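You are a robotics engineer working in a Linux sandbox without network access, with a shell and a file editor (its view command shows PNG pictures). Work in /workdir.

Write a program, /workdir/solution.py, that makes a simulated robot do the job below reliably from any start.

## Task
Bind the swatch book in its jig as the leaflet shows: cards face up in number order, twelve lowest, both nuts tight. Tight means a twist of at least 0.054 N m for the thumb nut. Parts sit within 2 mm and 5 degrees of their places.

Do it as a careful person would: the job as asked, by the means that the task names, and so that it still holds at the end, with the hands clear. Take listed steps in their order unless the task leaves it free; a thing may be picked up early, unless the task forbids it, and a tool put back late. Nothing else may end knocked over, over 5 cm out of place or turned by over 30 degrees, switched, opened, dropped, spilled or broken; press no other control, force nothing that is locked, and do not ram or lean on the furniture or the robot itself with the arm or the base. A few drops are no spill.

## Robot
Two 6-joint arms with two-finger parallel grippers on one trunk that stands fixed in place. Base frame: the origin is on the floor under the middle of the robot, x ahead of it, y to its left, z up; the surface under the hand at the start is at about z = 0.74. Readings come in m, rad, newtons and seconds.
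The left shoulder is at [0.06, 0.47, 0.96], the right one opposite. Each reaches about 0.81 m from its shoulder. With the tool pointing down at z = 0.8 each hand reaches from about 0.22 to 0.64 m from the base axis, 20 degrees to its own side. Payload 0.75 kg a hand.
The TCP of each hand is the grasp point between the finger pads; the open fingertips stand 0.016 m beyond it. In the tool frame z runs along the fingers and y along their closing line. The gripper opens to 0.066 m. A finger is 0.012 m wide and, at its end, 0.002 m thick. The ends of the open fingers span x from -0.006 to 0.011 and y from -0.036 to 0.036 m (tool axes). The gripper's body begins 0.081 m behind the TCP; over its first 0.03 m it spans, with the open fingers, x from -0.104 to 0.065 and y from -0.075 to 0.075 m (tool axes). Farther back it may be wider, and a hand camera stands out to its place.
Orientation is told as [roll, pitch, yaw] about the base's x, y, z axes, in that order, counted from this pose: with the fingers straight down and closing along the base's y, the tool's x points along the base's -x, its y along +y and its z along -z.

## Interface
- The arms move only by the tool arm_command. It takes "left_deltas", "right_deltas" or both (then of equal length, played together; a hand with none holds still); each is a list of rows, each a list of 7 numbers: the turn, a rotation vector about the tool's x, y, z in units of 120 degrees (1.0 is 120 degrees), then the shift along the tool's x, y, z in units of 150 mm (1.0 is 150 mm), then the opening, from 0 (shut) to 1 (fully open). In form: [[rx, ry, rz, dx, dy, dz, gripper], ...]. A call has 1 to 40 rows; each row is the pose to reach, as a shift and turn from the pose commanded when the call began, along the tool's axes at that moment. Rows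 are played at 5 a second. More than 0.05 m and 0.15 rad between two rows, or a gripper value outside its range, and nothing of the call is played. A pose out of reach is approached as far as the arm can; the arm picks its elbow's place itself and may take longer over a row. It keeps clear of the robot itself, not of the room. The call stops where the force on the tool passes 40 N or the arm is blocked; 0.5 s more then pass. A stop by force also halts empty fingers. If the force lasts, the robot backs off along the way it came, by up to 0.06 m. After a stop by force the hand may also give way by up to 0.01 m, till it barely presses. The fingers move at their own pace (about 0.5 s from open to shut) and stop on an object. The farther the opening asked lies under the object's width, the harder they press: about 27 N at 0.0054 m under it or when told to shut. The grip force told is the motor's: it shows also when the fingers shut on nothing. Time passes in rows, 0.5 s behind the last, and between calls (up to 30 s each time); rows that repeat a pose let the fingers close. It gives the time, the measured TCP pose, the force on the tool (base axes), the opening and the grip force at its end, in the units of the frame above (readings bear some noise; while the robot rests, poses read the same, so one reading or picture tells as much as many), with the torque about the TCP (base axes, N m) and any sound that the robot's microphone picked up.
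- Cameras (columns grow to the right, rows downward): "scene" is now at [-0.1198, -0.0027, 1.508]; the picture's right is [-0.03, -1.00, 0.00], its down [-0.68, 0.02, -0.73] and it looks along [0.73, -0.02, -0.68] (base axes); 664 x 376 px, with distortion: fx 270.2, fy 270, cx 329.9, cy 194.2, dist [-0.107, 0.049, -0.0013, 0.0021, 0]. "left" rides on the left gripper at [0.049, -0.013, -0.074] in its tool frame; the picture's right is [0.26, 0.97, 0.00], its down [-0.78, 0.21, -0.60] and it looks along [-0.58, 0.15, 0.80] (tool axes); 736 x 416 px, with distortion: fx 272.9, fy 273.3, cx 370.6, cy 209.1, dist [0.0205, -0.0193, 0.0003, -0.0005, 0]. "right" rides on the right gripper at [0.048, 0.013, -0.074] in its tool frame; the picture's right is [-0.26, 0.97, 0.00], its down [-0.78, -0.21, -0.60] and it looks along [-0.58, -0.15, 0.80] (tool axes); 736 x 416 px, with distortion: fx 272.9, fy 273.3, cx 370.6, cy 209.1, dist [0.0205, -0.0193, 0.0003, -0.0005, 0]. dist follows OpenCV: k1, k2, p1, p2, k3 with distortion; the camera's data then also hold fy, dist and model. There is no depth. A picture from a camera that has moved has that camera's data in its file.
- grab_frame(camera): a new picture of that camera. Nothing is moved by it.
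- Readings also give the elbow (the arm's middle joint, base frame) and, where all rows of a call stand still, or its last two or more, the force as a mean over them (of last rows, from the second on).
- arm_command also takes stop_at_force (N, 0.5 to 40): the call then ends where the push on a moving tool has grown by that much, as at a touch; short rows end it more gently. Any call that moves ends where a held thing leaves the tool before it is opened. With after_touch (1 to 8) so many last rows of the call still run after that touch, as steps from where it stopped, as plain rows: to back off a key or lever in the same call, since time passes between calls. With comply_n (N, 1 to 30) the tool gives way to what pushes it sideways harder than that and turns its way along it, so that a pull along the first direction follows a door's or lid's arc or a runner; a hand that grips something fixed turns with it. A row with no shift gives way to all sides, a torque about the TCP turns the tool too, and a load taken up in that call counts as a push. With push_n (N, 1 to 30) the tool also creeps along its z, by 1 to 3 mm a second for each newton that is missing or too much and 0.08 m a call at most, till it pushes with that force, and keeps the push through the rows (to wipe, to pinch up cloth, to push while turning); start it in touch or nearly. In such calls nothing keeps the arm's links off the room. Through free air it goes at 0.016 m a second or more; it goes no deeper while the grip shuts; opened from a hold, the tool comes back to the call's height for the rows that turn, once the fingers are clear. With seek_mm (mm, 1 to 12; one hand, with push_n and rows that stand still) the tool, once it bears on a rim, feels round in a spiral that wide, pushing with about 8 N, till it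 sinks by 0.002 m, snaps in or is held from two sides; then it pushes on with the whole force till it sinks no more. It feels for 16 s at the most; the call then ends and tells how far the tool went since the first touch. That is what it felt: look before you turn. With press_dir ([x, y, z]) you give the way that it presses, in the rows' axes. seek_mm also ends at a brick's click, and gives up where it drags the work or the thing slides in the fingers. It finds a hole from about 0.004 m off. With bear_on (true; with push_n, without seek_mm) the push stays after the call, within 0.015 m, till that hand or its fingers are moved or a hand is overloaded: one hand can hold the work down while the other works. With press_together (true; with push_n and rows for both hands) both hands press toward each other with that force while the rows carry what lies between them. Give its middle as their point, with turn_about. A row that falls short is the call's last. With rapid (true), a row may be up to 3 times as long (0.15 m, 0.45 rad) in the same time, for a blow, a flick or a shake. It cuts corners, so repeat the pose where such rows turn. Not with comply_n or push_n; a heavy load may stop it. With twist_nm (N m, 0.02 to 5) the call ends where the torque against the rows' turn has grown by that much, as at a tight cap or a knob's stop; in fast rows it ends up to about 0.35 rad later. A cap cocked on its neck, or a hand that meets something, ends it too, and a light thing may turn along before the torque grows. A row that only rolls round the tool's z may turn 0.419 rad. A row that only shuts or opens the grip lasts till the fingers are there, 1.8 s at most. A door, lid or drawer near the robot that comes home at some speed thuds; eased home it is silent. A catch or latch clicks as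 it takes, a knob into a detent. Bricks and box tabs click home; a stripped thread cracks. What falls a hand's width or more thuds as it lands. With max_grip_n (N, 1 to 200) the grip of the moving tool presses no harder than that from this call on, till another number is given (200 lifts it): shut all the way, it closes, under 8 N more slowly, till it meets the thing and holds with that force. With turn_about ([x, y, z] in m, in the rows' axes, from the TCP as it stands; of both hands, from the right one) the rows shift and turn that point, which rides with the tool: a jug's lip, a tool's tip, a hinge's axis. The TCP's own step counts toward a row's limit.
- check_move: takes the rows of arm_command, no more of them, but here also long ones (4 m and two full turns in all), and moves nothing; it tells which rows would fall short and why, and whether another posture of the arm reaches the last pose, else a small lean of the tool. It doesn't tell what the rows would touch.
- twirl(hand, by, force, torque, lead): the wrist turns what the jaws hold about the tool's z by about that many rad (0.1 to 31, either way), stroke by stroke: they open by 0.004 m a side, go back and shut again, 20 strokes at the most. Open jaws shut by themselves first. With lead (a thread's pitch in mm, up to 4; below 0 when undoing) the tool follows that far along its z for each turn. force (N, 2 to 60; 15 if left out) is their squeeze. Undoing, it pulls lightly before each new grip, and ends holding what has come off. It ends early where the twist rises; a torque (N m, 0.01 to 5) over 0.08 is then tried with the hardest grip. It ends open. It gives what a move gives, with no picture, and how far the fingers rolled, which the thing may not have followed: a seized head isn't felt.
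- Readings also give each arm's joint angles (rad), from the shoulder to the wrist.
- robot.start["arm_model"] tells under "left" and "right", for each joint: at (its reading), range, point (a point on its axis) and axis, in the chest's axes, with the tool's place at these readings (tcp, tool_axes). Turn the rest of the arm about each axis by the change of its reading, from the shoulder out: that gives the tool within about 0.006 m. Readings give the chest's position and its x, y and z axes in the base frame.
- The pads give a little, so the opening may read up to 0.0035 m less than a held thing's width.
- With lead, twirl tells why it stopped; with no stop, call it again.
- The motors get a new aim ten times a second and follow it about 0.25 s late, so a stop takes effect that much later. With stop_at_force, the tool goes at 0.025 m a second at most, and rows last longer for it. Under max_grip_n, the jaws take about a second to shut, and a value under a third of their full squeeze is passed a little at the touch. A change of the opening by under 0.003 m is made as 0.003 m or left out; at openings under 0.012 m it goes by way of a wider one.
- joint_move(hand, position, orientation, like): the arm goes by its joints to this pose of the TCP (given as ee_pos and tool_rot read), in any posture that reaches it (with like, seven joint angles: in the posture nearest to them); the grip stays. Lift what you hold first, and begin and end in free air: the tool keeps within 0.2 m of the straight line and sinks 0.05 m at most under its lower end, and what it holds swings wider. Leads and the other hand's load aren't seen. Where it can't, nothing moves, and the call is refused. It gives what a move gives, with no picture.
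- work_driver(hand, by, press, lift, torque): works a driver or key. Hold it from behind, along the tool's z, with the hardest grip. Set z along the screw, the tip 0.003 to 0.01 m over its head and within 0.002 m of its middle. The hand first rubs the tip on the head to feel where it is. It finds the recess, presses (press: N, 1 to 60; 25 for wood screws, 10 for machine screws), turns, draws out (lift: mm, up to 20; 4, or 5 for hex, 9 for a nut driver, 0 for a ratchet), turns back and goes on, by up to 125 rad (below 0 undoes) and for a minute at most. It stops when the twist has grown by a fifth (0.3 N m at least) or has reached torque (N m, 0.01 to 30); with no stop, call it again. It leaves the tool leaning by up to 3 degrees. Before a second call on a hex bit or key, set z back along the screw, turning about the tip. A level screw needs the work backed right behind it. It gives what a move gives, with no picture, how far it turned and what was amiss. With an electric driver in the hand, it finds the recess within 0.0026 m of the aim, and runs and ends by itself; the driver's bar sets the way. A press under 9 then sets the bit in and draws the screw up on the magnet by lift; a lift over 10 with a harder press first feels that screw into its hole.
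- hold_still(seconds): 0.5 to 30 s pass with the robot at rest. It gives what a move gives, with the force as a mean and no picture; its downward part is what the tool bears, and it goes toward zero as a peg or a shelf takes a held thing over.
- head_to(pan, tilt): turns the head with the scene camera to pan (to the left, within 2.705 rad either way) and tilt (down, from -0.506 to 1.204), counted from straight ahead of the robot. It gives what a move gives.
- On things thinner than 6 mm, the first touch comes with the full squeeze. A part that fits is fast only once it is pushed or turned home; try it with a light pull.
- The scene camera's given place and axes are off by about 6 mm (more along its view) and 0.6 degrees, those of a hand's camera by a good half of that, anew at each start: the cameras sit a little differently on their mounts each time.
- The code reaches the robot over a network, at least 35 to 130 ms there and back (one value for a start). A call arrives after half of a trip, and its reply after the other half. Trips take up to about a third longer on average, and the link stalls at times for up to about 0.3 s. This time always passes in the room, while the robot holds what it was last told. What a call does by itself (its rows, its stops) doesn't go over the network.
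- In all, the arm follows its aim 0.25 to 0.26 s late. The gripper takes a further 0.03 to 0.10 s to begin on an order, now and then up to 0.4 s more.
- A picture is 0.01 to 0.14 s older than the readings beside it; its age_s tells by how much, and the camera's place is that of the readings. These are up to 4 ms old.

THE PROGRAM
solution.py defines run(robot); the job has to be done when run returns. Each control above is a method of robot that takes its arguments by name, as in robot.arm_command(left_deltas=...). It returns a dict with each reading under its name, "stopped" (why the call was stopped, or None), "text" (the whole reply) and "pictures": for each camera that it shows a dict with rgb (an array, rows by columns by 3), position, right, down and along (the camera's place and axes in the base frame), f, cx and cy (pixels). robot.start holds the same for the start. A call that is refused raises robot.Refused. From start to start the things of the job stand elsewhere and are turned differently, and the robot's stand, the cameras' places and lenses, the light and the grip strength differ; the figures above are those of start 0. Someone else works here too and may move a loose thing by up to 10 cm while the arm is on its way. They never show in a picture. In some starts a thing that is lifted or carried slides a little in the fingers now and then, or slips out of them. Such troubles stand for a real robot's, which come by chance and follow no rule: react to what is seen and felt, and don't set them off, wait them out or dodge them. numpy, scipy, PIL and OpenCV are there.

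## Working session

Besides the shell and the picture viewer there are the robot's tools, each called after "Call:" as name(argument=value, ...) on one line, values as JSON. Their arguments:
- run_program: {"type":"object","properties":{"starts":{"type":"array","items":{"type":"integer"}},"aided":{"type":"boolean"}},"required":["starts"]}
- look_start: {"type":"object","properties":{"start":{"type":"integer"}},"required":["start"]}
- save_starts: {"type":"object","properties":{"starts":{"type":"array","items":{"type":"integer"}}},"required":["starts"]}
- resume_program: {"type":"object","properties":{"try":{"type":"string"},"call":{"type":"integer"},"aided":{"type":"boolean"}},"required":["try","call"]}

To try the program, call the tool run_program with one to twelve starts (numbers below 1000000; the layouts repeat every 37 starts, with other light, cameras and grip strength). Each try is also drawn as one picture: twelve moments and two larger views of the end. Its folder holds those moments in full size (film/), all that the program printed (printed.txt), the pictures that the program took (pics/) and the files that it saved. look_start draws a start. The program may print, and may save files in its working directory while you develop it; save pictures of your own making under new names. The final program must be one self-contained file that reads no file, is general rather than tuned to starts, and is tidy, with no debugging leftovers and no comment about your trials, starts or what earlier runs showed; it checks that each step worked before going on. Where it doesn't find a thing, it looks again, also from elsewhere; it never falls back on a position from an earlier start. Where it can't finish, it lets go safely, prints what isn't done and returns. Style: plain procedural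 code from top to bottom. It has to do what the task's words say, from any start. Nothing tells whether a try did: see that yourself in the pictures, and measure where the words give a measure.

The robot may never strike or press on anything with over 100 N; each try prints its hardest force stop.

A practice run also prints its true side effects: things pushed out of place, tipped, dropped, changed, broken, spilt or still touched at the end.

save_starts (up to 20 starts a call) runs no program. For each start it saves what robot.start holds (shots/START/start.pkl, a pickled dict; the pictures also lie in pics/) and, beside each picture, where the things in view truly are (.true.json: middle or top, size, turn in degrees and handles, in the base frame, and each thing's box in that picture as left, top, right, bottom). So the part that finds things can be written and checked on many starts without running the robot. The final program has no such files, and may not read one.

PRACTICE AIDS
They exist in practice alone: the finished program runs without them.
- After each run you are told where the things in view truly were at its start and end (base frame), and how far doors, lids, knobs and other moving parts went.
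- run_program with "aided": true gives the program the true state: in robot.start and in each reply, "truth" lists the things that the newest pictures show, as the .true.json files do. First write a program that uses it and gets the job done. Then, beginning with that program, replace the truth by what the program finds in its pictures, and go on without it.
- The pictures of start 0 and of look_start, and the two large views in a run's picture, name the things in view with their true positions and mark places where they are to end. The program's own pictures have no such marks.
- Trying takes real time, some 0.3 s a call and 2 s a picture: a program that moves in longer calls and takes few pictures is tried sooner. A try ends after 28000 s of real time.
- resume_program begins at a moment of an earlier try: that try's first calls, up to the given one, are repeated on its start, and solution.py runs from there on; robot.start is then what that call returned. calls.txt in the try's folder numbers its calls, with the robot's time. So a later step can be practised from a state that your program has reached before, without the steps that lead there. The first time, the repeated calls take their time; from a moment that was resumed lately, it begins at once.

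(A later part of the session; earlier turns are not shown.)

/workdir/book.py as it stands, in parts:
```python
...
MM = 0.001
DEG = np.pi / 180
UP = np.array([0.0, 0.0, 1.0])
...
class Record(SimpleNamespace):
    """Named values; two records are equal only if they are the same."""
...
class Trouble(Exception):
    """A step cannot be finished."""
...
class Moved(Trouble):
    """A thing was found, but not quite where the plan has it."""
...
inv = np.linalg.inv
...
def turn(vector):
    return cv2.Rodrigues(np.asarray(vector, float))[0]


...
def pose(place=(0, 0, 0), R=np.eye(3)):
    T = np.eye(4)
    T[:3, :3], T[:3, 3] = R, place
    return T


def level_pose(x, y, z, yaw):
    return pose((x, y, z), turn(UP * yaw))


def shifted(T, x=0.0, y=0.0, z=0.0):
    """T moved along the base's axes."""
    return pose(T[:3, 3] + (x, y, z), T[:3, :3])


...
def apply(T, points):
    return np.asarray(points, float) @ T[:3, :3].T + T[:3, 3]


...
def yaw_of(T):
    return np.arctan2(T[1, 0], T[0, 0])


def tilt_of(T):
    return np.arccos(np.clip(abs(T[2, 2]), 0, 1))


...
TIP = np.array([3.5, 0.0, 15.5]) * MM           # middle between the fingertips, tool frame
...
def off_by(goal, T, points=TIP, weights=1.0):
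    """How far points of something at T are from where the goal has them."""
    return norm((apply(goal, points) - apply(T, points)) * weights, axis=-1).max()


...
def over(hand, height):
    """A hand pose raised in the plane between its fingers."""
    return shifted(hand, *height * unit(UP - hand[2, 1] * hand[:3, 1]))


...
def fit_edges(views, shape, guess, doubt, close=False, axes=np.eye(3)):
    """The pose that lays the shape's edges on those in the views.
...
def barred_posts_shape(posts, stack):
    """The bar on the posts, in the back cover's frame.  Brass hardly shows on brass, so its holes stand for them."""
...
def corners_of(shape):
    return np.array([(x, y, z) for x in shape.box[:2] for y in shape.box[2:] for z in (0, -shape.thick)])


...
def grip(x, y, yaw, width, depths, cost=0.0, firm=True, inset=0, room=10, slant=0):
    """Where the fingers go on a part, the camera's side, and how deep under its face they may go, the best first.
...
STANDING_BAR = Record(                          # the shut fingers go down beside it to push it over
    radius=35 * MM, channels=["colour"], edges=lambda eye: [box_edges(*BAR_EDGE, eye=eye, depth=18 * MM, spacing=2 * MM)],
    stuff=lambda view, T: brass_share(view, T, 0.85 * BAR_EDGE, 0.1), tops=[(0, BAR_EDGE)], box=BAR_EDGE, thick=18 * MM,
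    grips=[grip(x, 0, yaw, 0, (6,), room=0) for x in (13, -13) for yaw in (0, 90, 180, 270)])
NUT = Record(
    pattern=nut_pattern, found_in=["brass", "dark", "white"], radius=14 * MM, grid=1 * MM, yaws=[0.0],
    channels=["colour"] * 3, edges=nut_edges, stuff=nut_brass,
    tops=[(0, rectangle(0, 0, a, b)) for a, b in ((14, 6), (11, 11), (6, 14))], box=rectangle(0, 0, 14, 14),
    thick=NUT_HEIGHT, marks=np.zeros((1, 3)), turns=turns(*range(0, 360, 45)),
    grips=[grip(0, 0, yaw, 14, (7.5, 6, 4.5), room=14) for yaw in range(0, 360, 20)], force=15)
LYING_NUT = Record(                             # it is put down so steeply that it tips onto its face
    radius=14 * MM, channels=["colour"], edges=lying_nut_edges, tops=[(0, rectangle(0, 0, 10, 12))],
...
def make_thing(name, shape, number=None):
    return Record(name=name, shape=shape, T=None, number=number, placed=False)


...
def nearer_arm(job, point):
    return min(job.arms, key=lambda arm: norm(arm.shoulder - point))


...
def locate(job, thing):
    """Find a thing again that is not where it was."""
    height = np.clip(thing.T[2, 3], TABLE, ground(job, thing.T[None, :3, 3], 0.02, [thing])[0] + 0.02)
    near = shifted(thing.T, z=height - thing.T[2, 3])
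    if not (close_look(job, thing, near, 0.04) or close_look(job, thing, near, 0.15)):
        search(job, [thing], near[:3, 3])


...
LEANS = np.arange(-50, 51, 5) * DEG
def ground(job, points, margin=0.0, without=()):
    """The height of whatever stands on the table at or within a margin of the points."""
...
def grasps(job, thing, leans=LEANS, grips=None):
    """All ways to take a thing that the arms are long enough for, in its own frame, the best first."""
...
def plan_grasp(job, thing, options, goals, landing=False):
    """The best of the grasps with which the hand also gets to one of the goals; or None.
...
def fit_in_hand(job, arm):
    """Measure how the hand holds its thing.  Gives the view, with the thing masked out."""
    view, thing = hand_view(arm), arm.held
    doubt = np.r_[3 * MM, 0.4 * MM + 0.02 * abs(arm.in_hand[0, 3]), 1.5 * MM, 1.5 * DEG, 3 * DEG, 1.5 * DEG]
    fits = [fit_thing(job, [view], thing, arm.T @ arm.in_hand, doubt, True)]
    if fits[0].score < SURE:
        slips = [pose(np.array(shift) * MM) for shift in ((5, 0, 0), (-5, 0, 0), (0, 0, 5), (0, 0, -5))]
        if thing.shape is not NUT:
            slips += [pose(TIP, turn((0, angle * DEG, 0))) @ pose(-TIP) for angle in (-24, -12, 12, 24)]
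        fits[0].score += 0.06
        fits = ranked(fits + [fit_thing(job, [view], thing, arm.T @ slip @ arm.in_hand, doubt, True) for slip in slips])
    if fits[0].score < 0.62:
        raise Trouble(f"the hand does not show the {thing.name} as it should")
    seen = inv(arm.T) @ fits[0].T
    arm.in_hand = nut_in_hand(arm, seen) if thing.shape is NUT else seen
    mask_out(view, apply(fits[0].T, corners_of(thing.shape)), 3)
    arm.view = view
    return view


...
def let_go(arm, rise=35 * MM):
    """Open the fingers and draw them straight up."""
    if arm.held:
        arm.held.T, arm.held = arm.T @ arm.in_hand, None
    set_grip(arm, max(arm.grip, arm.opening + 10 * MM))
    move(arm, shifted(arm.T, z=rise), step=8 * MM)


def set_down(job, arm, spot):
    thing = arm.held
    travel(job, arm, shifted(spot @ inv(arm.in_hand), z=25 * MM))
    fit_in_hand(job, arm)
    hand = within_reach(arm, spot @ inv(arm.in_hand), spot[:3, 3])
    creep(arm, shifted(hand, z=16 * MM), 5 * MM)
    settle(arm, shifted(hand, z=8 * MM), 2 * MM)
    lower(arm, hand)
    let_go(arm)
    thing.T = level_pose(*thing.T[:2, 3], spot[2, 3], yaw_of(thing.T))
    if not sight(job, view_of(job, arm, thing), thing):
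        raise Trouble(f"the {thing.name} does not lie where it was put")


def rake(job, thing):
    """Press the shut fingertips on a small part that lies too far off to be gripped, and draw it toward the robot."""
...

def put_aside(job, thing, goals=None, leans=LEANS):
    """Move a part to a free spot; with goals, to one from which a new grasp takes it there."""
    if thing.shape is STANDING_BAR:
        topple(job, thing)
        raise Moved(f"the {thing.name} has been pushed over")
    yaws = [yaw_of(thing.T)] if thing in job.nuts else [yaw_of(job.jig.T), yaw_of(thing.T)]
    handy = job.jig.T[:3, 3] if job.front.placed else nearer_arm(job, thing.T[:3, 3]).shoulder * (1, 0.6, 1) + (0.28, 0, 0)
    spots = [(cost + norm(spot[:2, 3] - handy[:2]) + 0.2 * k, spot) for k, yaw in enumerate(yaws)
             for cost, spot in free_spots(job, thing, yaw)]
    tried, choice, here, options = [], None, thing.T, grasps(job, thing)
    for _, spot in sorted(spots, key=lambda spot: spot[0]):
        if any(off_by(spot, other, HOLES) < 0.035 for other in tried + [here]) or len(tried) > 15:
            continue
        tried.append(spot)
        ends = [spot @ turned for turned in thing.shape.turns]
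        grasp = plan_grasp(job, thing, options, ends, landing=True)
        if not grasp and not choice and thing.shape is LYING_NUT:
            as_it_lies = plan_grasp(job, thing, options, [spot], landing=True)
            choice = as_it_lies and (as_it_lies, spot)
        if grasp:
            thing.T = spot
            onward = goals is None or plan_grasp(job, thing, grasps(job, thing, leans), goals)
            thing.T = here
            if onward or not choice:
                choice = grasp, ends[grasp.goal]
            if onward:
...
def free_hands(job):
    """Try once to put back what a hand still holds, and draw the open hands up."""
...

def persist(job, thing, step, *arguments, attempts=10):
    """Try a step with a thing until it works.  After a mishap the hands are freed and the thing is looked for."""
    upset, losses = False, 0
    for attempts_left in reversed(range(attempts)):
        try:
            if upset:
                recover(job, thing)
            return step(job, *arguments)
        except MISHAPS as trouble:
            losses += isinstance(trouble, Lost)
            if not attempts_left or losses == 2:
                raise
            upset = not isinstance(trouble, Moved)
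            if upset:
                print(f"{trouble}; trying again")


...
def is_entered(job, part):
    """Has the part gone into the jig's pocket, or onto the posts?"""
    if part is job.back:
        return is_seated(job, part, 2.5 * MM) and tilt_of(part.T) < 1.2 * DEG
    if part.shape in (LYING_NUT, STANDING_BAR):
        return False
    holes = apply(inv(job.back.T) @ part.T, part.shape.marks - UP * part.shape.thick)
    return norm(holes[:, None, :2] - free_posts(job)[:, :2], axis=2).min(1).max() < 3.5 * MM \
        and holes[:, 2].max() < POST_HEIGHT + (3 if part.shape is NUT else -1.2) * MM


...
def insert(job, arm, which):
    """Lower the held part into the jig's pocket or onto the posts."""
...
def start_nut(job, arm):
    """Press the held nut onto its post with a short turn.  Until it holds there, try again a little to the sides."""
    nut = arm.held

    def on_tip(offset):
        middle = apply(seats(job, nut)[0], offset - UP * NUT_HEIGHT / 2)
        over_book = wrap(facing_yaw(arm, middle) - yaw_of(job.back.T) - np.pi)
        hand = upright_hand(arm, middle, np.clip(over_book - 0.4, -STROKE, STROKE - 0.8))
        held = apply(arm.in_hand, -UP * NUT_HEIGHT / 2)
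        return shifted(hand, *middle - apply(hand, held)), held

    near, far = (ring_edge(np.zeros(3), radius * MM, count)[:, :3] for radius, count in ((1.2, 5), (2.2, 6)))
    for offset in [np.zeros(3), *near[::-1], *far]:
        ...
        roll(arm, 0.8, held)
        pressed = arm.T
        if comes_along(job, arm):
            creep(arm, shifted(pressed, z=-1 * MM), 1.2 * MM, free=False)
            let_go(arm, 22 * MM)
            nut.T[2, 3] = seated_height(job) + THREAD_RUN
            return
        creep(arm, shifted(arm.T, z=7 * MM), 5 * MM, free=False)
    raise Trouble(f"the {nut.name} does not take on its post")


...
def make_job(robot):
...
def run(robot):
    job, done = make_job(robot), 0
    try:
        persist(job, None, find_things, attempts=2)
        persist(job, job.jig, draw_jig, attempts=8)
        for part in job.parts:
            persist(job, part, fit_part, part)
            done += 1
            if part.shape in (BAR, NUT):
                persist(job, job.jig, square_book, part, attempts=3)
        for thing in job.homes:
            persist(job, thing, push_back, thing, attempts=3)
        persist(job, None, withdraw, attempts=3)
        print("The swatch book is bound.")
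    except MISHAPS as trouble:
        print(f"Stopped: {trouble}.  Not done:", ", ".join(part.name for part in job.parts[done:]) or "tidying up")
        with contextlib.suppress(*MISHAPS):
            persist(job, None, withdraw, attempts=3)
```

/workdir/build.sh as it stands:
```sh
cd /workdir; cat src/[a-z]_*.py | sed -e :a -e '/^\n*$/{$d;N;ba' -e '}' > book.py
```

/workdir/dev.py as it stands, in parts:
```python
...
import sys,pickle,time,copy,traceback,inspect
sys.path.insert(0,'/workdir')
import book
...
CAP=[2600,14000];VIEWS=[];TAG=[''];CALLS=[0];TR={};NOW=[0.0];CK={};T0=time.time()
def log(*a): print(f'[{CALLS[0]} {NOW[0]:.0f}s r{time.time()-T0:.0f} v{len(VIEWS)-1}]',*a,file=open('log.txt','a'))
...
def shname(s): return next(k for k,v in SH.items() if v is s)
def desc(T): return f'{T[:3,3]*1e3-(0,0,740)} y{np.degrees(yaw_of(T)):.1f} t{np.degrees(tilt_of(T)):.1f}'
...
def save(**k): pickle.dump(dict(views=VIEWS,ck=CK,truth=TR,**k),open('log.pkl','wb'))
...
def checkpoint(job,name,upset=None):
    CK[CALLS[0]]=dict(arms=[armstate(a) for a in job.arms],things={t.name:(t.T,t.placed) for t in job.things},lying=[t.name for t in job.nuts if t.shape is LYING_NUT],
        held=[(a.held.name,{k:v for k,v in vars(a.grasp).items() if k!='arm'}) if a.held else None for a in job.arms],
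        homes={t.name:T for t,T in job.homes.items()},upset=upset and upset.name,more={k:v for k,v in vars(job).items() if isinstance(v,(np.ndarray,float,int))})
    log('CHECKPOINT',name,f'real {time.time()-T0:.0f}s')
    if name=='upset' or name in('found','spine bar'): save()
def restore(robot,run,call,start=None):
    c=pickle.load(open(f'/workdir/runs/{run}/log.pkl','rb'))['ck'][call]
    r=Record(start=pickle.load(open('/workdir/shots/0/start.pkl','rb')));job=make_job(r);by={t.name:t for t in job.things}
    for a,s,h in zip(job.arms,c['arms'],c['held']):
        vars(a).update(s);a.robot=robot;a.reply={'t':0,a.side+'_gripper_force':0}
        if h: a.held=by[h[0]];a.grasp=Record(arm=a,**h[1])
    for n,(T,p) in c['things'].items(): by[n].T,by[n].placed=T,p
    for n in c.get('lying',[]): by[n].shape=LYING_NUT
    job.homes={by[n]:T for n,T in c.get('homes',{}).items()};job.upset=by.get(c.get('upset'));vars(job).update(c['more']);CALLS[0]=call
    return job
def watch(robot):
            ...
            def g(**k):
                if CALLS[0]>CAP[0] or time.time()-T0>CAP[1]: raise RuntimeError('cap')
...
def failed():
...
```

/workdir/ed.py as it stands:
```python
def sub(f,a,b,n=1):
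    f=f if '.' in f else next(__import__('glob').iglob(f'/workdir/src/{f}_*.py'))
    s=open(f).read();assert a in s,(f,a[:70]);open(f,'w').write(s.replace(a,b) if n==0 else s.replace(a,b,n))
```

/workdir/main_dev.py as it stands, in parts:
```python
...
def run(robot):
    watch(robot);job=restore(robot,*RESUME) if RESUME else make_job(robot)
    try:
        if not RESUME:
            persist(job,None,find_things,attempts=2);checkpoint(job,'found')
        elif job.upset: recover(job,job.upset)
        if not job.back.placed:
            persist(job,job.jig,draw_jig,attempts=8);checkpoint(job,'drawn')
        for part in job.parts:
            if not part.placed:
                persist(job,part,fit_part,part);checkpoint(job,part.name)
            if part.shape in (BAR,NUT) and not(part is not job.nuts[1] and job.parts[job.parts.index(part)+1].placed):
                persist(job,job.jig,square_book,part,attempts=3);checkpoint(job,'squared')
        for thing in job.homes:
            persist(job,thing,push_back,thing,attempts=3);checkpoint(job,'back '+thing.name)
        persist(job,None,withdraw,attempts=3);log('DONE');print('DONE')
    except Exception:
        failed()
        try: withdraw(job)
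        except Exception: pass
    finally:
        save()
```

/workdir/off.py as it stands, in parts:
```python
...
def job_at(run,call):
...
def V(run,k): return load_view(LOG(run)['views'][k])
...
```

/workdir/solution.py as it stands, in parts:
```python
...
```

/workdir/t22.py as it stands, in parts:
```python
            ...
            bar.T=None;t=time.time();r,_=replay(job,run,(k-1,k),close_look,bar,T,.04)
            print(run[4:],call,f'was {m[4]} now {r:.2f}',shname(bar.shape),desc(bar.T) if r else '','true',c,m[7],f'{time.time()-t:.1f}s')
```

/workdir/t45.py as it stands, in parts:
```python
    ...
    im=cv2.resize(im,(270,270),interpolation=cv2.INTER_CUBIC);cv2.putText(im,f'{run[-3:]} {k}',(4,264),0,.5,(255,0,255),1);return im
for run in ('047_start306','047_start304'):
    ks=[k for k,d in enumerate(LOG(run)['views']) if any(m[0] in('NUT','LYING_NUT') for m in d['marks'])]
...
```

```bash
cd /workdir; cat > e30.py <<'EOF'
from ed import sub
sub('f','''    return Record(name=name, shape=shape, T=None, number=number, placed=False)''',
'''    """The face is the way in which the side that belongs on top is believed to point."""
    return Record(name=name, shape=shape, T=None, face=UP, number=number, placed=False)''')
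sub('d','''LYING_NUT = Record(                             # it is put down so steeply that it tips onto its face''',
'''UPTURNED_NUT = Record(                          # it is put down so steeply that it tips onto its side
    turns=turns(*range(0, 360, 45), pitches=(75, -75), depth=0.5 * MM), leans=np.array([35, -35, 40, -40]) * DEG,
    grips=[grip(0, 0, yaw, 14, (8.5, 7.5), room=14) for yaw in (0, 180)])
LYING_NUT = Record(                             # and this one so that it tips onto an end''')
sub('h','''def set_down(job, arm, spot):
    thing = arm.held
''','''def is_upturned(thing):
    return thing.shape is NUT and thing.face[2] < -0.7


def find_tipped(job, nut):
    """Find a nut that was let go so steeply that it has tipped onto its side, or onto an end."""
    middle = apply(nut.T, -UP * nut.shape.thick / 2)
    nut.shape, yaw = (LYING_NUT, np.arctan2(nut.T[1, 2], nut.T[0, 2])) if nut.shape is NUT else (NUT, 0.0)
    nut.T = level_pose(*middle[:2], ground(job, middle[None], without=[nut])[0] + nut.shape.thick, yaw)
    locate(job, nut)


def set_down(job, arm, spot):
    thing = arm.held
''')
sub('h','''    let_go(arm)
    thing.T = level_pose(*thing.T[:2, 3], spot[2, 3], yaw_of(thing.T))
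    if not sight''','''    let_go(arm)
    thing.face = (spot @ inv(arm.origin))[:3, :3] @ thing.face
    if tilt_of(spot) > 30 * DEG:
        find_tipped(job, thing)
        return
    thing.T = level_pose(*thing.T[:2, 3], spot[2, 3], yaw_of(thing.T))
    if not sight''')
sub('h','''def put_aside(job, thing, goals=None, leans=LEANS):
    """Move a part to a free spot; with goals, to one from which a new grasp takes it there."""''',
'''def righting_turns(thing):
    """The turns after which a part may be put down: those that bring its face the nearest to the top."""
    ways = (UPTURNED_NUT if is_upturned(thing) else thing.shape).turns
    heights = [turned[2, :3] @ thing.T[:3, :3].T @ thing.face for turned in ways]
    return [turned for turned, height in zip(ways, heights) if height > max(heights) - 0.5]


def put_aside(job, thing, goals=None, leans=LEANS):
    """Move a part to a free spot; with goals, to one from which a new grasp takes it there."""''')
sub('h','''    handy = job.jig.T[:3, 3] if job.front.placed else nearer_arm(job, thing.T[:3, 3]).shoulder * (1, 0.6, 1) + (0.28, 0, 0)
''','''    handy = nearer_arm(job, thing.T[:3, 3]).shoulder * (1, 0.6, 1) + (0.28, 0, 0)
    if goals and job.front.placed:
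        handy = job.jig.T[:3, 3]
''')
sub('h','''    tried, choice, here, options = [], None, thing.T, grasps(job, thing)
''','''    tried, choice, here, plain = [], None, thing.T, grasps(job, thing)
    options = grasps(job, thing, UPTURNED_NUT.leans, UPTURNED_NUT.grips) if is_upturned(thing) else plain
''')
sub('h','''        ends = [spot @ turned for turned in thing.shape.turns]''','''        ends = [spot @ turned for turned in righting_turns(thing)]''')
sub('h','''        if not grasp and not choice and thing.shape is LYING_NUT:
            as_it_lies = plan_grasp(job, thing, options, [spot], landing=True)''',
'''        if not grasp and not choice and (thing.shape is LYING_NUT or is_upturned(thing)):
            as_it_lies = plan_grasp(job, thing, plain, [spot], landing=True)''')
sub('h','''    upset, losses = False, 0
    for attempts_left in reversed(range(attempts)):
        try:''','''    upset, losses = False, 0
    while True:
        try:''')
sub('h','''            losses += isinstance(trouble, Lost)
            if not attempts_left or losses == 2:
                raise
            upset = not isinstance(trouble, Moved)
''','''            upset, losses = not isinstance(trouble, Moved), losses + isinstance(trouble, Lost)
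            attempts -= 1 if upset else 0.5
            if attempts <= 0 or losses == 2:
                raise
''')
sub('j','''    if part.shape in (LYING_NUT, STANDING_BAR):
        put_aside(job, part)
        raise Moved(f"the {part.name} has been laid on its face")''','''    if part.shape in (LYING_NUT, STANDING_BAR) or is_upturned(part):
        put_aside(job, part)
        raise Moved(f"the {part.name} has been tipped over")''')
sub('j','''            persist(job, part, fit_part, part)''','''            persist(job, part, fit_part, part, attempts=12)''')
sub('h','def persist(job, thing, step, *arguments, attempts=10):','def persist(job, thing, step, *arguments, attempts):')
sub('i','''    """Press the held nut onto its post with a short turn.  Until it holds there, try again a little to the sides."""''',
'''    """Press the held nut onto its post with a short turn.  Until it holds there, try again a little to the sides.

    It takes only with its collar down, so one that holds nowhere is to be turned over.
    """''')
sub('i','''    raise Trouble(f"the {nut.name} does not take on its post")''','''    nut.face = -UP
    raise Trouble(f"the {nut.name} does not take on its post")''')
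sub('h','''    if fits[0].score < 0.62:
        raise Trouble(f"the hand does not show''','''    unmoved = thing.shape is not NUT and off_by(fits[0].T, arm.T @ arm.in_hand, corners_of(thing.shape)) < 2.5 * MM
    if fits[0].score + 0.1 * unmoved < 0.62:
        raise Trouble(f"the hand does not show''')
sub('/workdir/main_dev.py','persist(job,part,fit_part,part);','persist(job,part,fit_part,part,attempts=12);')
sub('/workdir/dev.py',"lying=[t.name for t in job.nuts if t.shape is LYING_NUT],","lying=[t.name for t in job.nuts if t.shape is LYING_NUT],faces={t.name:t.face for t in job.nuts},")
sub('/workdir/dev.py',"    for n in c.get('lying',[]): by[n].shape=LYING_NUT\n","    for n in c.get('lying',[]): by[n].shape=LYING_NUT\n    for n,f in c.get('faces',{}).items(): by[n].face=f\n")
EOF
python e30.py && sh build.sh && awk 'length>124' src/*.py; grep -n "persist(" src/*.py | grep -v attempts
cat > main_flip.py <<'EOF'
import sys,os
sys.path.insert(0,'/workdir')
from dev import *
def right(job,nut):
    if nut.shape is LYING_NUT or is_upturned(nut):
        put_aside(job,nut);log('NOW',shname(nut.shape),desc(nut.T),nut.face);raise Moved('tipped')
def run(robot):
    watch(robot);job=make_job(robot);bad=[];CAP[:]=600,900
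    try:
        persist(job,None,find_things,attempts=2);checkpoint(job,'found')
        nut=min(job.nuts,key=lambda n:n.T[0,3])
        for k in range(2):
            nut.face=-UP;log('FLIP',k)
            try: persist(job,nut,right,nut,attempts=5)
            except Trouble as t: bad.append(str(t));log('FAILED',t);free_hands(job);break
        log('DONE');print('DONE',bad)
    except Exception:
        failed()
    finally:
        save()
EOF
cp main_flip.py solution.py
cat > t46.py <<'EOF'
from off import *
import time
for run,call in (('047_start306',1258),('047_start304',1000),('047_start305',1200),('047_start307',1000),('047_start304',100),('047_start305',100),('047_start307',100)):
    job=job_at(run,call)
    for nut in job.nuts:
        if nut.placed or nut.T is None: continue
        if run=='047_start306' and nut is job.nuts[0]: job.arms[0].held=None;nut.T=level_pose(.444,.0389,.8182,0)
        nut.face=-UP
        def pick(job,t,g): print(run,call,t.name,desc(t.T),g.arm.side,f'cost {g.total:.1f} lean {tilt_of(g.hand)/DEG:.0f}',end=' ');job.g=g
        def sd(job,arm,spot): print('->',desc(spot),'lean',round(tilt_of(spot@job.g.hand)/DEG),'tips z',apply(spot@job.g.hand,TIP)[2]*1e3-740)
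        book.pick=pick;book.set_down=sd;book.rake=lambda *a:print('rake');t=time.time()
        try: put_aside(job,nut)
        except Trouble as e: print(run,call,nut.name,desc(nut.T),e)
        print(f'   {time.time()-t:.1f}s')
EOF
python t46.py
```

```text
047_start306 1258 second nut [ 429.9  -440.73   10.35] y-0.0 t0.0 right cost 2.6 lean 35 -> [ 338.75 -280.07   15.63] y-0.0 t75.0 lean 40 tips z 13.484386805576833
   0.2s
047_start304 1000 second nut [ 252.13 -531.43   15.55] y0.0 t0.1 right cost 2.6 lean 35 -> [ 337.38 -294.84   15.63] y0.0 t75.0 lean 40 tips z 13.484386805576833
   0.2s
047_start305 1200 second nut [ 515.39 -434.91    9.51] y-0.0 t0.0 right cost 4.0 lean 35 -> [ 323.67 -286.98   15.63] y-0.0 t75.0 lean 40 tips z 13.484386805576833
   0.2s
047_start307 1000 second nut [339.87 -70.72  15.86] y-0.0 t0.0 right cost 2.7 lean 35 -> [ 339.03 -276.25   15.63] y90.0 t75.0 lean 40 tips z 14.769962024949905
   0.2s
047_start304 100 first nut [ 341.96 -130.49   10.46] y-0.0 t0.1 right cost 2.8 lean 35 -> [ 323.37 -293.38   15.63] y135.0 t75.0 lean 40 tips z 14.769962024949905
   0.3s
047_start304 100 second nut [ 252.13 -531.43   15.55] y0.0 t0.1 right cost 2.6 lean 35 -> [ 323.22 -293.72   15.63] y0.0 t75.0 lean 40 tips z 13.484386805576833
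   0.2s
047_start305 100 first nut [311.3   51.65   9.23] y0.0 t0.3 right cost 2.8 lean 35 -> [ 310.91 -127.58   15.63] y135.0 t75.0 lean 40 tips z 14.769962024949905
   0.2s
047_start305 100 second nut [ 515.39 -434.91    9.51] y-0.0 t0.0 right cost 0.0 lean 0 -> [ 313.03 -288.02   16.  ] y-0.0 t0.0 lean 0 tips z 8.5
   0.3s
047_start307 100 first nut [ 488.39 -406.79    9.62] y0.0 t0.0 right cost 2.6 lean 35 -> [ 353.03 -290.97   15.63] y0.0 t75.0 lean 40 tips z 13.484386805576833
   0.3s
047_start307 100 second nut [340.38 -70.05  15.86] y-0.0 t0.0 right cost 2.9 lean 35 -> [ 353.17 -290.62   15.63] y135.0 t75.0 lean 40 tips z 14.769962024949905
   0.3s
```

```bash
cd /workdir; sed -n '486,510p;557,569p' runs/047_start306/log.txt | cut -c1-200; sed -n '/^def fit_edges/,/^def [a-z_]*(/p' src/c_vision.py | head -70
```

```text
[1258 1774s r2573 v262] TROUBLE the first nut does not take on its post; trying again
[1258 1774s r2573 v262] CHECKPOINT upset real 2573s
[1262 1781s r2580 v262] lower 1 [-0.25 -0.69 -1.32]
[1268 1796s r2615 v264] close front cover 0.86 s0.90/0.95/0.70 [448.91  15.95  68.5 ] y94.7 t0.0 
[1272 1809s r2624 v266] sight front cover True s0.99/1.00/0.59 [448.54  15.81  68.5 ] y94.8 t0.0 d [-0.24 -0.44 -0.  ]  
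[1272 1809s r2624 v266] sight jig True s0.89/0.89/0.71 [446.72  15.48  18.18] y93.0 t0.5 d [-3.12 -0.23 -0.07]  
[1272 1809s r2624 v266] sight front cover True s1.00/1.00/0.73 [449.23  16.17  68.5 ] y94.6 t0.0 d [0.69 0.36 0.  ]  
[1272 1809s r2624 v266] sight jig True s0.82/0.79/0.63 [446.4   15.29  18.24] y92.9 t0.5 d [-0.32 -0.2   0.07]  
[1272 1809s r2624 v266] POCKET [-2.33 -0.61  0.  ] [ 0.    0.   -1.76]   
[1274 1813s r2626 v267] BOARD left board [-0.37 -0.02] -0.0
[1278 1821s r2635 v269] close first nut 0.97 s0.97/0.97/1.00 [443.98  38.9   78.19] y-0.0 t0.0 
[1278 1821s r2636 v269] TAKE first nut left cost1.8 lean0 at [-0.5   0.87 -7.5 ] w14 o28
[1280 1826s r2639 v270] sight first nut True s0.87/0.87/1.00 [444.6   38.61  78.15] y-0.0 t0.0 d [ 0.61 -0.28 -0.04]  
[1283 1831s r2642 v270] settle 2 calls [0.39 0.3  0.59]
[1284 1832s r2644 v270] lower 1 [ 0.22  0.12 -0.64]
[1287 1835s r2679 v271] inhand s0.74/0.74/0.50 d [ 0.85 -0.41  0.  ] [-0.05  0.   -0.  ] open 14.2 F13.1
[1289 1843s r2688 v272] inhand s0.81/0.75/0.49 d [ 0.01 -0.01  0.  ] [ 0.04 -0.02 -0.  ] open 14.2 F13.3
[1289 1843s r2688 v272] posts False d [0. 0. 0.] y97.9 z30.5 0.14/0.8 0.28/0.7 0.15/0.9 0.31/0.9 0.64/0.7
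[1291 1845s r2690 v273] inhand s0.68/0.62/0.50 d [0.24 0.02 0.  ] [ 0.05  0.02 -0.  ] open 14.2 F13.0
[1291 1845s r2690 v273] posts False d [0. 0. 0.] y97.9 z30.5 0.26/1.0 0.17/1.0 0.22/1.0 0.26/1.0 0.63/1.0
[1293 1846s r2692 v274] inhand s0.72/0.66/0.49 d [-0.01 -0.01  0.  ] [0.05 0.02 0.  ] open 14.2 F13.1
[1293 1846s r2693 v274] posts False d [0. 0. 0.] y97.9 z30.5 0.23/1.0 0.20/1.0 0.26/1.0 0.28/1.0 0.57/0.9
[1295 1848s r2695 v275] inhand s0.76/0.76/0.51 d [-0.07 -0.28  0.  ] [-0.05 -0.02 -0.  ] open 14.2 F12.8
[1295 1848s r2695 v275] posts False d [0. 0. 0.] y97.9 z30.5 0.26/1.0 0.23/1.0 0.18/1.0 0.35/1.0 0.57/1.0
[1295 1848s r2695 v275] TROUBLE the jig is not where it was; trying again
[1394 2028s r2991 v300] inhand s0.80/0.74/0.47 d [-0.08 -0.02  0.  ] [ 0.05 -0.03  0.  ] open 14.0 F14.2
[1396 2029s r2997 v301] inhand s0.76/0.70/0.47 d [0.01 0.08 0.  ] [ 0.04 -0.03  0.  ] open 14.0 F14.6
[1399 2032s r3000 v302] inhand s0.83/0.77/0.47 d [0.03 0.03 0.  ] [ 0.04 -0.01  0.  ] open 14.0 F14.6
[1399 2032s r3000 v302] PULL False [ 0.9  -0.48  7.2 ]
[1402 2036s r3005 v303] inhand s0.88/0.82/0.48 d [-0.18 -0.1   0.  ] [ 0.01 -0.04 -0.  ] open 14.0 F14.5
[1402 2036s r3005 v303] posts False d [0. 0. 0.] y98.1 z30.5 0.63/0.8 0.25/0.7 0.37/0.9 0.37/0.9 0.49/0.8
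[1404 2037s r3007 v304] inhand s0.77/0.77/0.50 d [ 0.46 -0.4   0.  ] [-0.01 -0.04 -0.  ] open 14.0 F15.1
[1404 2037s r3007 v304] posts False d [0. 0. 0.] y98.1 z30.5 0.61/1.0 0.41/1.0 0.28/1.0 0.40/1.0 0.64/1.0
[1406 2039s r3009 v305] inhand s0.78/0.72/0.49 d [-0.22  0.07  0.  ] [0.02 0.04 0.  ] open 14.0 F14.7
[1406 2039s r3009 v305] posts False d [0. 0. 0.] y98.1 z30.5 0.53/1.0 0.43/1.0 0.37/1.0 0.32/1.0 0.53/1.0
[1408 2040s r3011 v306] inhand s0.77/0.71/0.49 d [-0.    0.04  0.  ] [0.02 0.03 0.  ] open 14.0 F14.3
[1408 2040s r3011 v306] posts False d [0. 0. 0.] y98.1 z30.5 0.54/1.0 0.24/1.0 0.55/1.0 0.26/1.0 0.48/1.0
[1408 2040s r3011 v306] TROUBLE the jig is not where it was; trying again
def fit_edges(views, shape, guess, doubt, close=False, axes=np.eye(3)):
    """The pose that lays the shape's edges on those in the views.

    doubt is the guess's standard error along and about the axes.
    The result also tells what share of the edges is in sight, what share of those was found, and the fit's information.
    Of three kinds of edges one may be missing.  Close by, edges are sought farther off and any kind may be out of sight.
    """
    T, kinds = guess, len(shape.channels)
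    swell = np.zeros(kinds)                     # by how many pixels each channel's high areas spread
    frame = block_diag(axes, axes, np.eye(kinds))
    prior = frame @ np.diag(np.r_[doubt, [0.4] * kinds] ** -2.0) @ frame.T
    for radius in (14, 9, 5, 3, 2, 2) if close else (8, 5, 3, 2, 2):
        found = [measure_edges(view, name, edges, T, radius) for view in views
                 for name, edges in zip(shape.channels, shape.edges(apply(inv(T), view.T[:3, 3])))]
        strength = np.concatenate([f.strength for f in found])
        kind = np.eye(kinds)[np.concatenate([np.full(len(f.points), k % kinds) for k, f in enumerate(found)])]
        if len(strength) < 6:
            return Record(T=guess, seen=0.0, support=0.0, information=prior[:6, :6])

        def misses(T):
            return kind @ swell + np.concatenate([((project(f.view, apply(T, f.points)) - f.pixels) * f.normals).sum(1)
                                                  for f in found])

        miss = misses(T)
        J = np.column_stack([(misses(nudged(T, step)) - miss) / 1e-5 for step in 1e-5 * np.eye(6)] + [kind])
        for scale in (radius / 2, radius / 3, radius / 4):
            weight = np.clip(strength, 0, 1) ** 2 / (1 + (miss / scale) ** 2) ** 2 / (2 * scale) ** 2
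            information = J.T @ (J * weight[:, None])
            step = -np.linalg.solve(information + prior, J.T @ (weight * miss) + prior @ np.r_[difference(T, guess), swell])
            T, swell = nudged(T, step), swell + step[6:]
            miss = misses(T)
    good = (np.abs(miss) < 1.0 + 0.4 * (close or len(views) > 1)) & (strength > 0.5)
    support = np.sort((good @ kind + 1 + 3 * close) / (kind.sum(0) + 2 + 2 * close))[kinds // 3]
    return Record(T=T, seen=len(good) / sum(f.count for f in found),
                  support=(support + good.mean()) / 2 if close else support,
                  information=inv(inv(information + prior)[:6, :6]) - prior[:6, :6])
```

```bash
cd /workdir; grep -n "posts" runs/047_start306/log.txt | awk -F'v' '{print}' | sed -n '20,80p' | cut -c1-120 | awk '{print $4,$6,$8,$9,$10,$11,$12,$13,$14,$15,$16,$17,$18}' | tail -52
cat > t47.py <<'EOF'
from off import *
run='047_start306'
for call,ks in ((1258,(272,273,274,275)),(1344,(303,304,305,306)),(1408,(316,317,318,319))):
  for k in ks:
    job=job_at(run,call);v=V(run,k);st,T=[m for m in v.marks if not isinstance(m[0],str)][-1]
    P=HOLES.mean(0);shape=barred_posts_shape(HOLES,st);out=[]
    for dy in (0,-3,-6,3):
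        T0=T@pose(P,turn(UP*dy*DEG))@pose(-P)
        doubt=np.r_[[4*MM]*2,.1*MM,[.2*DEG]*2,1.5*DEG]
        fits=[fit_edges([v],shape,shifted(T0,x*MM,y*MM),doubt,True) for x,y in ((0,0),(4,0),(-4,0),(0,4),(0,-4))]
        f=max(fits,key=lambda f:f.support);g=fit_edges([v],shape,f.T,doubt,True)
        out.append(f'{f.support:.2f}>{g.support:.2f} y{yaw_of(g.T)/DEG:.1f} {((apply(g.T,P)-apply(T,P))[:2]*1e3).round(1)}')
    print(k,' | '.join(out))
EOF
python t47.py
```

```text
v175] True [-1.26 -0.75 0.22] y92.2 z31.1 0.87/0.9 0.61/1.0 0.89/0.9 0.43/0.8 0.45/0.9 
v177] True [-0.7 -1. -0.36] y92.1 z30.7 0.92/1.0 0.70/1.0 0.92/1.0 0.46/1.0 0.44/1.0 
v179] True [ 0.33 0.32 -0.16] y92.1 z30.5 0.94/1.0 0.85/1.0 0.94/1.0 0.40/1.0 0.40/1.0
v215] True [-0.38 0.73 -0. ] y94.6 z30.5 0.86/0.8 0.41/0.7 0.38/0.9 0.85/0.8 0.86/0.8
v219] True [-0.34 0.07 -0.01] y94.5 z30.5 0.81/0.8 0.32/0.8 0.32/0.9 0.76/0.8 0.82/0.8 
v223] True [ 0.19 0.05 -0.01] y94.4 z30.5 0.84/0.8 0.81/0.8 0.32/0.9 0.81/0.8 0.82/0.8
v227] True [ 0.07 0.17 -0.01] y94.3 z30.5 0.84/0.8 0.41/0.8 0.30/0.9 0.82/0.8 0.87/0.8
v231] True [ 0.25 -0.01 -0.01] y94.4 z30.5 0.86/0.8 0.41/0.8 0.32/0.9 0.38/0.9 0.84/0.8
v235] True [-0.35 -0.53 -0.01] y94.3 z30.5 0.86/0.8 0.41/0.7 0.36/0.9 0.46/0.9 0.87/0.8 
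v239] True [-0.23 0.39 -0.01] y94.4 z30.5 0.88/0.8 0.41/0.7 0.34/0.9 0.95/0.8 0.90/0.8 
v243] True [-0.13 0.03 -0.01] y94.3 z30.5 0.95/0.8 0.38/0.7 0.32/0.9 0.84/0.8 0.91/0.8 
v247] True [ 0. -0.15 -0.01] y94.4 z30.5 0.83/0.8 0.39/0.7 0.27/0.9 0.42/0.9 0.82/0.8
v251] True [-0.07 -0.11 -0.01] y94.4 z30.5 0.89/0.8 0.44/0.7 0.32/0.9 0.80/0.8 0.85/0.8 
v255] True [-0.08 0.29 -0.01] y94.4 z30.5 0.86/0.8 0.38/0.7 0.31/0.9 0.78/0.8 0.86/0.8 
v259] True [ 0.16 -0.37 -0.01] y94.4 z30.5 0.86/0.8 0.41/0.7 0.33/0.9 0.44/0.9 0.86/0.8
v272] False [0. 0. 0.] y97.9 z30.5 0.14/0.8 0.28/0.7 0.15/0.9 0.31/0.9 0.64/0.7 
v273] False [0. 0. 0.] y97.9 z30.5 0.26/1.0 0.17/1.0 0.22/1.0 0.26/1.0 0.63/1.0 
v274] False [0. 0. 0.] y97.9 z30.5 0.23/1.0 0.20/1.0 0.26/1.0 0.28/1.0 0.57/0.9 
v275] False [0. 0. 0.] y97.9 z30.5 0.26/1.0 0.23/1.0 0.18/1.0 0.35/1.0 0.57/1.0 
v285] True [ 0.75 -5.7 -0. ] y96.6 z30.5 0.19/0.8 0.27/0.7 0.23/0.8 0.22/0.9
v289] True [-0.09 -1.13 -0. ] y95.4 z30.5 0.82/0.8 0.56/0.7 0.29/0.9 0.42/0.9 0.83/0.8
v299] True [-0.88 -6.11 0. ] y98.1 z30.5 0.29/0.8 0.32/0.7 0.27/0.9 0.25/0.9 0.66/0.7
v303] False [0. 0. 0.] y98.1 z30.5 0.63/0.8 0.25/0.7 0.37/0.9 0.37/0.9 0.49/0.8 
v304] False [0. 0. 0.] y98.1 z30.5 0.61/1.0 0.41/1.0 0.28/1.0 0.40/1.0 0.64/1.0 
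v305] False [0. 0. 0.] y98.1 z30.5 0.53/1.0 0.43/1.0 0.37/1.0 0.32/1.0 0.53/1.0 
v306] False [0. 0. 0.] y98.1 z30.5 0.54/1.0 0.24/1.0 0.55/1.0 0.26/1.0 0.48/1.0 
v316] False [0. 0. 0.] y95.7 z30.5 0.24/0.8 0.31/0.7 0.21/0.9 0.16/0.9 0.41/0.7 
v317] False [0. 0. 0.] y95.7 z30.5 0.28/1.0 0.34/1.0 0.27/1.0 0.24/1.0 0.62/0.9 
v318] False [0. 0. 0.] y95.7 z30.5 0.34/1.0 0.28/1.0 0.29/1.0 0.32/1.0 0.61/0.9 
v319] False [0. 0. 0.] y95.7 z30.5 0.40/1.0 0.34/1.0 0.29/1.0 0.48/1.0 0.30/1.0 
v329] True [ 0.34 -6.76 0. ] y96.2 z30.5 0.25/0.8 0.23/0.7 0.28/0.8 0.17/0.9
v333] True [ 0.1 -0.49 -0. ] y94.7 z30.4 0.72/0.8 0.45/0.8 0.27/0.9 0.57/0.9
v337] True [ 0.08 -0.14 -0. ] y94.2 z30.4 0.75/0.9 0.45/0.8 0.35/0.9 0.71/0.9
v341] True [ 0.14 -0.34 -0. ] y93.9 z30.4 0.77/0.8 0.46/0.8 0.40/0.9 0.75/0.8
v345] True [-0.17 0.24 -0. ] y94.2 z30.4 0.77/0.8 0.43/0.8 0.36/0.9 0.62/0.8 0.74/0.8
v349] True [-0.87 0.58 -0. ] y94.2 z30.4 0.77/0.8 0.53/0.7 0.81/0.8 0.81/0.8 0.29/0.6
v353] True [ 0.49 -0.03 -0. ] y94.2 z30.4 0.82/0.8 0.42/0.7 0.31/0.9 0.82/0.8
v357] True [-0.03 -0.18 -0. ] y94.0 z30.4 0.84/0.8 0.46/0.7 0.40/0.9 0.70/0.8 0.84/0.8
v361] True [-0.4 -0.15 -0. ] y94.3 z30.4 0.85/0.8 0.42/0.7 0.71/0.8 0.82/0.8 0.81/0.8
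v365] True [ 0.17 0.15 -0. ] y94.2 z30.4 0.76/0.8 0.49/0.8 0.37/0.9 0.78/0.8
v369] True [-0.01 -0.06 -0. ] y94.1 z30.4 0.82/0.8 0.44/0.7 0.45/0.9 0.81/0.8 0.84/0.8
v373] True [ 0.16 0.09 -0. ] y94.3 z30.4 0.82/0.8 0.45/0.7 0.39/0.9 0.81/0.8
v386] False [0. 0. 0.] y96.4 z30.4 0.14/0.8 0.19/0.7 0.25/0.9 0.24/0.9 0.34/0.7 
v387] False [0. 0. 0.] y96.4 z30.4 0.11/1.0 0.11/1.0 0.28/1.0 0.17/1.0 0.54/1.0 
v388] False [0. 0. 0.] y96.4 z30.4 0.28/1.0 0.30/1.0 0.31/1.0 0.31/1.0 0.42/0.9 
v389] False [0. 0. 0.] y96.4 z30.4 0.33/1.0 0.37/1.0 0.25/1.0 0.39/1.0 0.60/1.0 
272 0.64>0.66 y96.8 [-0.9 -6.9] | 0.42>0.86 y95.1 [-0.8 -7.3] | 0.31>0.31 y92.8 [-3.6 -2.2] | 0.61>0.59 y100.6 [-1.1 -5.7]
273 0.63>0.64 y96.2 [-1.  -7.2] | 0.76>0.77 y94.8 [-1.  -7.5] | 0.68>0.79 y93.5 [-1.1 -7.9] | 0.51>0.52 y100.6 [-1.1 -5.7]
274 0.57>0.72 y95.2 [-0.7 -7.3] | 0.74>0.79 y93.6 [-0.7 -7.8] | 0.88>0.79 y93.6 [-0.7 -7.8] | 0.42>0.45 y101.5 [-1.1 -5.3]
275 0.57>0.59 y96.9 [-0.1 -6.2] | 1.00>1.00 y93.6 [-0.4 -7.4] | 1.00>1.00 y93.6 [-0.4 -7.4] | 0.54>0.53 y101.1 [-0.3 -4.8]
303 0.63>0.62 y95.9 [-0.3 -1.2] | 0.81>0.83 y94.1 [-0.3 -1.7] | 0.75>0.73 y92.3 [-0.4 -2.2] | 0.52>0.50 y101.0 [-0.7  0.4]
304 0.64>0.61 y97.0 [-0.8 -3. ] | 0.72>0.81 y93.6 [-0.3 -1.6] | 0.79>0.79 y92.5 [-0.5 -2. ] | 0.52>0.49 y102.5 [-0.6  1. ]
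305 0.53>0.55 y96.7 [-0.8 -3. ] | 0.81>0.74 y92.6 [-0.5 -2.2] | 0.80>0.80 y92.5 [-0.5 -2.2] | 0.45>0.44 y101.8 [-0.7  0.7]
306 0.55>0.57 y95.8 [ 0.1 -0.3] | 1.00>1.00 y92.4 [ 0.  -1.5] | 1.00>1.00 y92.4 [-0.  -1.5] | 0.54>0.55 y100.9 [-0.1  1.3]
316 0.41>0.79 y95.5 [ 0.5 -7.8] | 0.29>0.25 y92.8 [ 0.8 -2.9] | 0.28>0.26 y90.3 [ 0.8 -5.4] | 0.55>0.55 y98.6 [ 0.4 -6.8]
317 0.62>0.73 y94.0 [ 0.4 -8.5] | 0.77>0.84 y92.4 [ 0.3 -9. ] | 0.70>0.72 y89.8 [ 0.1 -8.2] | 0.60>0.58 y98.4 [ 0.2 -7.1]
318 0.61>0.75 y93.8 [ 0.4 -8.5] | 0.74>0.79 y92.3 [ 0.3 -9. ] | 0.38>0.35 y90.2 [4.9 2.7] | 0.57>0.59 y98.4 [ 0.2 -7.1]
319 0.48>0.48 y93.8 [1.3 3.6] | 0.45>0.47 y92.4 [1.1 4. ] | 0.47>0.45 y89.9 [1.7 1.9] | 0.59>0.57 y99.0 [ 0.9 -6. ]
```

```bash
cd /workdir; sed -n '312,392p' runs/047_start306/log.txt | grep -v "settle\|lower\|slow\|jig True" | cut -c1-150; python - <<'EOF'
from off import *
for c in (891,966,969,1017,1258,1295,1344,1408):
    j=job_at('047_start306',c);print(c,'back',desc(j.back.T),'front',desc(j.front.T))
EOF
```

```text
[891 1286s r1755 v181] sight spine bar True s0.87/0.87/0.56 [440.87  71.37  73.78] y-88.2 t0.0 d [-2.62  1.13  0.25]  
[891 1286s r1755 v181] CHECKPOINT spine bar real 1755s
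[896 1304s r1765 v183] sight front cover True s0.93/0.93/0.36 [445.66  17.24  68.5 ] y89.8 t0.0 d [-0.04 -0.22  0.  ]  
[896 1304s r1766 v183] sight front cover True s1.00/1.00/0.73 [445.97  17.42  68.5 ] y91.0 t0.0 d [ 0.3   0.19 -0.  ]  
[896 1304s r1766 v183] POCKET [ 1.46 -0.87 -0.  ] [0.   0.   1.54]   
[896 1304s r1766 v183] TAKE front cover left cost1.3 lean10 at [ 25.     0.   -41.18] w56 o66
[898 1310s r1769 v184] sight front cover True s1.00/1.00/0.85 [445.42  16.87  68.5 ] y91.0 t0.0 d [-0.55 -0.55  0.  ]  
[915 1338s r1861 v186] sight front cover True s1.00/1.00/0.83 [445.21  16.28  68.5 ] y91.4 t0.0 d [-0.19 -0.35  0.  ]  
[915 1338s r1861 v186] sight front cover True s1.00/1.00/0.82 [445.63  16.56  68.5 ] y91.5 t0.0 d [0.42 0.29 0.  ]  
[915 1338s r1861 v186] POCKET [ 1.42 -0.04  0.  ] [0.   0.   0.64]   
[915 1338s r1861 v186] TAKE front cover left cost1.3 lean10 at [ 25.     0.   -41.18] w56 o66
[917 1344s r1865 v187] sight front cover True s1.00/1.00/0.82 [445.28  15.63  68.5 ] y91.6 t0.0 d [-0.35 -0.94 -0.  ]  
[937 1375s r1935 v189] sight front cover True s1.00/1.00/0.82 [445.4   14.01  68.5 ] y91.9 t0.0 d [-0.15 -0.57 -0.  ]  
[937 1375s r1935 v189] sight front cover True s1.00/1.00/0.83 [445.72  14.52  68.5 ] y92.0 t0.0 d [0.33 0.5  0.  ]  
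[937 1375s r1935 v189] POCKET [1.45 0.37 0.  ] [0.   0.   0.77]   
[937 1375s r1935 v189] TAKE front cover left cost1.3 lean10 at [ 25.     0.   -41.18] w56 o66
[939 1381s r1939 v190] sight front cover True s0.98/0.98/0.83 [445.2   13.76  68.5 ] y92.0 t0.0 d [-0.53 -0.76  0.  ]  
[966 1417s r2064 v192] sight front cover True s1.00/1.00/0.82 [444.9   15.33  68.5 ] y92.0 t0.0 d [-0.13 -0.69  0.  ]  
[966 1417s r2064 v192] sight front cover True s1.00/1.00/0.82 [445.22  15.98  68.5 ] y92.1 t0.0 d [ 0.32  0.66 -0.  ]  
[966 1417s r2064 v192] POCKET [ 1.37 -0.    0.  ] [0.   0.   0.85]   
[966 1417s r2064 v192] CHECKPOINT squared real 2064s
[966 1417s r2064 v192] TAKE first nut right cost1.5 lean20 at [-0.72  0.6  -6.23] w14 o28
[969 1424s r2069 v193] sight first nut False s0.55/0.52/1.00 LYING [ 311.77 -321.82   15.84] y-0.5 t0.0 d [0. 0. 0.]  
[969 1424s r2069 v193] TROUBLE the first nut is not where it was; trying again
[969 1424s r2069 v193] CHECKPOINT upset real 2069s
[976 1438s r2078 v195] close front cover 1.00 s1.00/1.00/0.79 [444.71  15.91  68.5 ] y92.0 t0.0 
[980 1452s r2085 v197] sight front cover True s0.99/0.99/0.82 [444.83  15.26  68.5 ] y92.0 t0.0 d [-0.11 -0.88  0.  ]  
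[980 1452s r2085 v197] sight front cover True s1.00/1.00/0.83 [445.16  16.08  68.5 ] y92.1 t0.0 d [ 0.32  0.82 -0.  ]  
[980 1452s r2085 v197] POCKET [ 1.41 -0.11  0.  ] [0.   0.   0.87]   
[983 1458s r2088 v198] BOARD right board [-1.72 -0.06] -0.3
[987 1464s r2093 v200] close first nut 0.82 s0.92/0.92/1.00 [ 307.83 -321.5    14.62] y-0.0 t0.1 
[987 1464s r2093 v200] TAKE first nut right cost1.6 lean20 at [-0.72  0.6  -6.23] w14 o28
[990 1472s r2097 v201] sight first nut True s1.00/1.00/1.00 [ 308.05 -322.37   14.41] y-0.0 t0.1 d [ 0.22 -0.87 -0.2 ]  
[1002 1486s r2107 v202] inhand s0.83/0.77/0.28 d [-1.7  -0.33  0.  ] [ 0.01 -0.   -0.  ] open 14.0 F13.5
[1004 1491s r2113 v203] inhand s0.98/0.98/0.38 d [-0.   -0.45  5.69] [ 0.02  0.15 -0.  ] open 14.0 F13.9
[1014 1502s r2128 v204] sight first nut True s0.78/0.83/0.70 [436.13  34.4   79.41] y-0.0 t0.0 d [-8.07  4.85  0.91]  
[1014 1502s r2128 v204] TAKE first nut left cost1.7 lean0 at [-0.5   0.87 -7.5 ] w14 o28
[1017 1512s r2136 v205] sight first nut False s0.69/0.81/0.97 [436.13  34.4   79.41] y-0.0 t0.0 d [0. 0. 0.]  
[1017 1512s r2136 v205] TROUBLE the first nut is not where it was; trying again
[1017 1512s r2136 v205] CHECKPOINT upset real 2136s
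[1021 1521s r2141 v207] close front cover 1.00 s1.00/1.00/0.62 [444.86  15.83  68.5 ] y92.3 t0.0 
[1025 1534s r2147 v209] sight front cover True s0.99/1.00/0.53 [444.72  15.44  68.5 ] y92.0 t0.0 d [-0.23 -0.7   0.  ]  
[1025 1534s r2147 v209] sight front cover True s0.99/1.00/0.71 [445.35  16.1   68.5 ] y92.0 t0.0 d [0.62 0.66 0.  ]  
[1025 1534s r2147 v209] POCKET [1.35 0.01 0.  ] [0.   0.   0.88]   
[1027 1538s r2150 v210] BOARD left board [ 0.1 -0. ] 0.0
[1031 1546s r2159 v212] close first nut 0.89 s0.89/0.89/1.00 [440.96  26.18  77.19] y-0.0 t0.1 
[1031 1546s r2159 v212] TAKE first nut left cost2.7 lean0 at [ 0.17 -0.98 -7.5 ] w14 o28
[1033 1555s r2163 v213] sight first nut True s0.92/0.92/1.00 [440.42  26.21  77.06] y-0.0 t0.1 d [-0.54  0.03 -0.13]  
[1046 1568s r2209 v214] inhand s0.90/0.90/0.48 d [0.24 0.03 0.  ] [ 0.   -0.06  0.  ] open 14.0 F15.5
[1048 1570s r2211 v215] inhand s0.86/0.86/0.48 d [ 0.1  -0.05  0.  ] [ 0.05 -0.02 -0.  ] open 14.0 F15.3
[1048 1570s r2211 v215] posts True d [-0.38  0.73 -0.  ] y94.6 z30.5 0.86/0.8 0.41/0.7 0.38/0.9 0.85/0.8 0.86/0.8
[1059 1582s r2222 v215] roll 0.8 twist 0.08 dz 0.3 nut [425.1   69.42  87.55] y-32.8 t0.3
891 back [445.5   16.28  30.53] y92.1 t0.0 front [445.45  16.19  68.51] y91.6 t0.0
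966 back [449.83  15.8   30.53] y95.1 t0.0 front [445.22  15.98  68.5 ] y92.1 t0.0
969 back [449.83  15.8   30.53] y95.1 t0.0 front [445.22  15.98  68.5 ] y92.1 t0.0
1017 back [449.31  15.72  30.53] y95.0 t0.0 front [445.16  16.08  68.5 ] y92.1 t0.0
1258 back [447.31  15.96  30.45] y94.4 t0.0 front [444.64   8.43  68.5 ] y91.2 t0.0
1295 back [451.11  23.63  30.45] y97.9 t0.0 front [449.23  16.17  68.5 ] y94.6 t0.0
1344 back [448.14  16.05  30.45] y95.4 t0.0 front [445.25   7.73  68.5 ] y92.0 t0.0
1408 back [451.4   17.81  30.45] y98.1 t0.0 front [448.64   9.6   68.5 ] y94.8 t0.0
```

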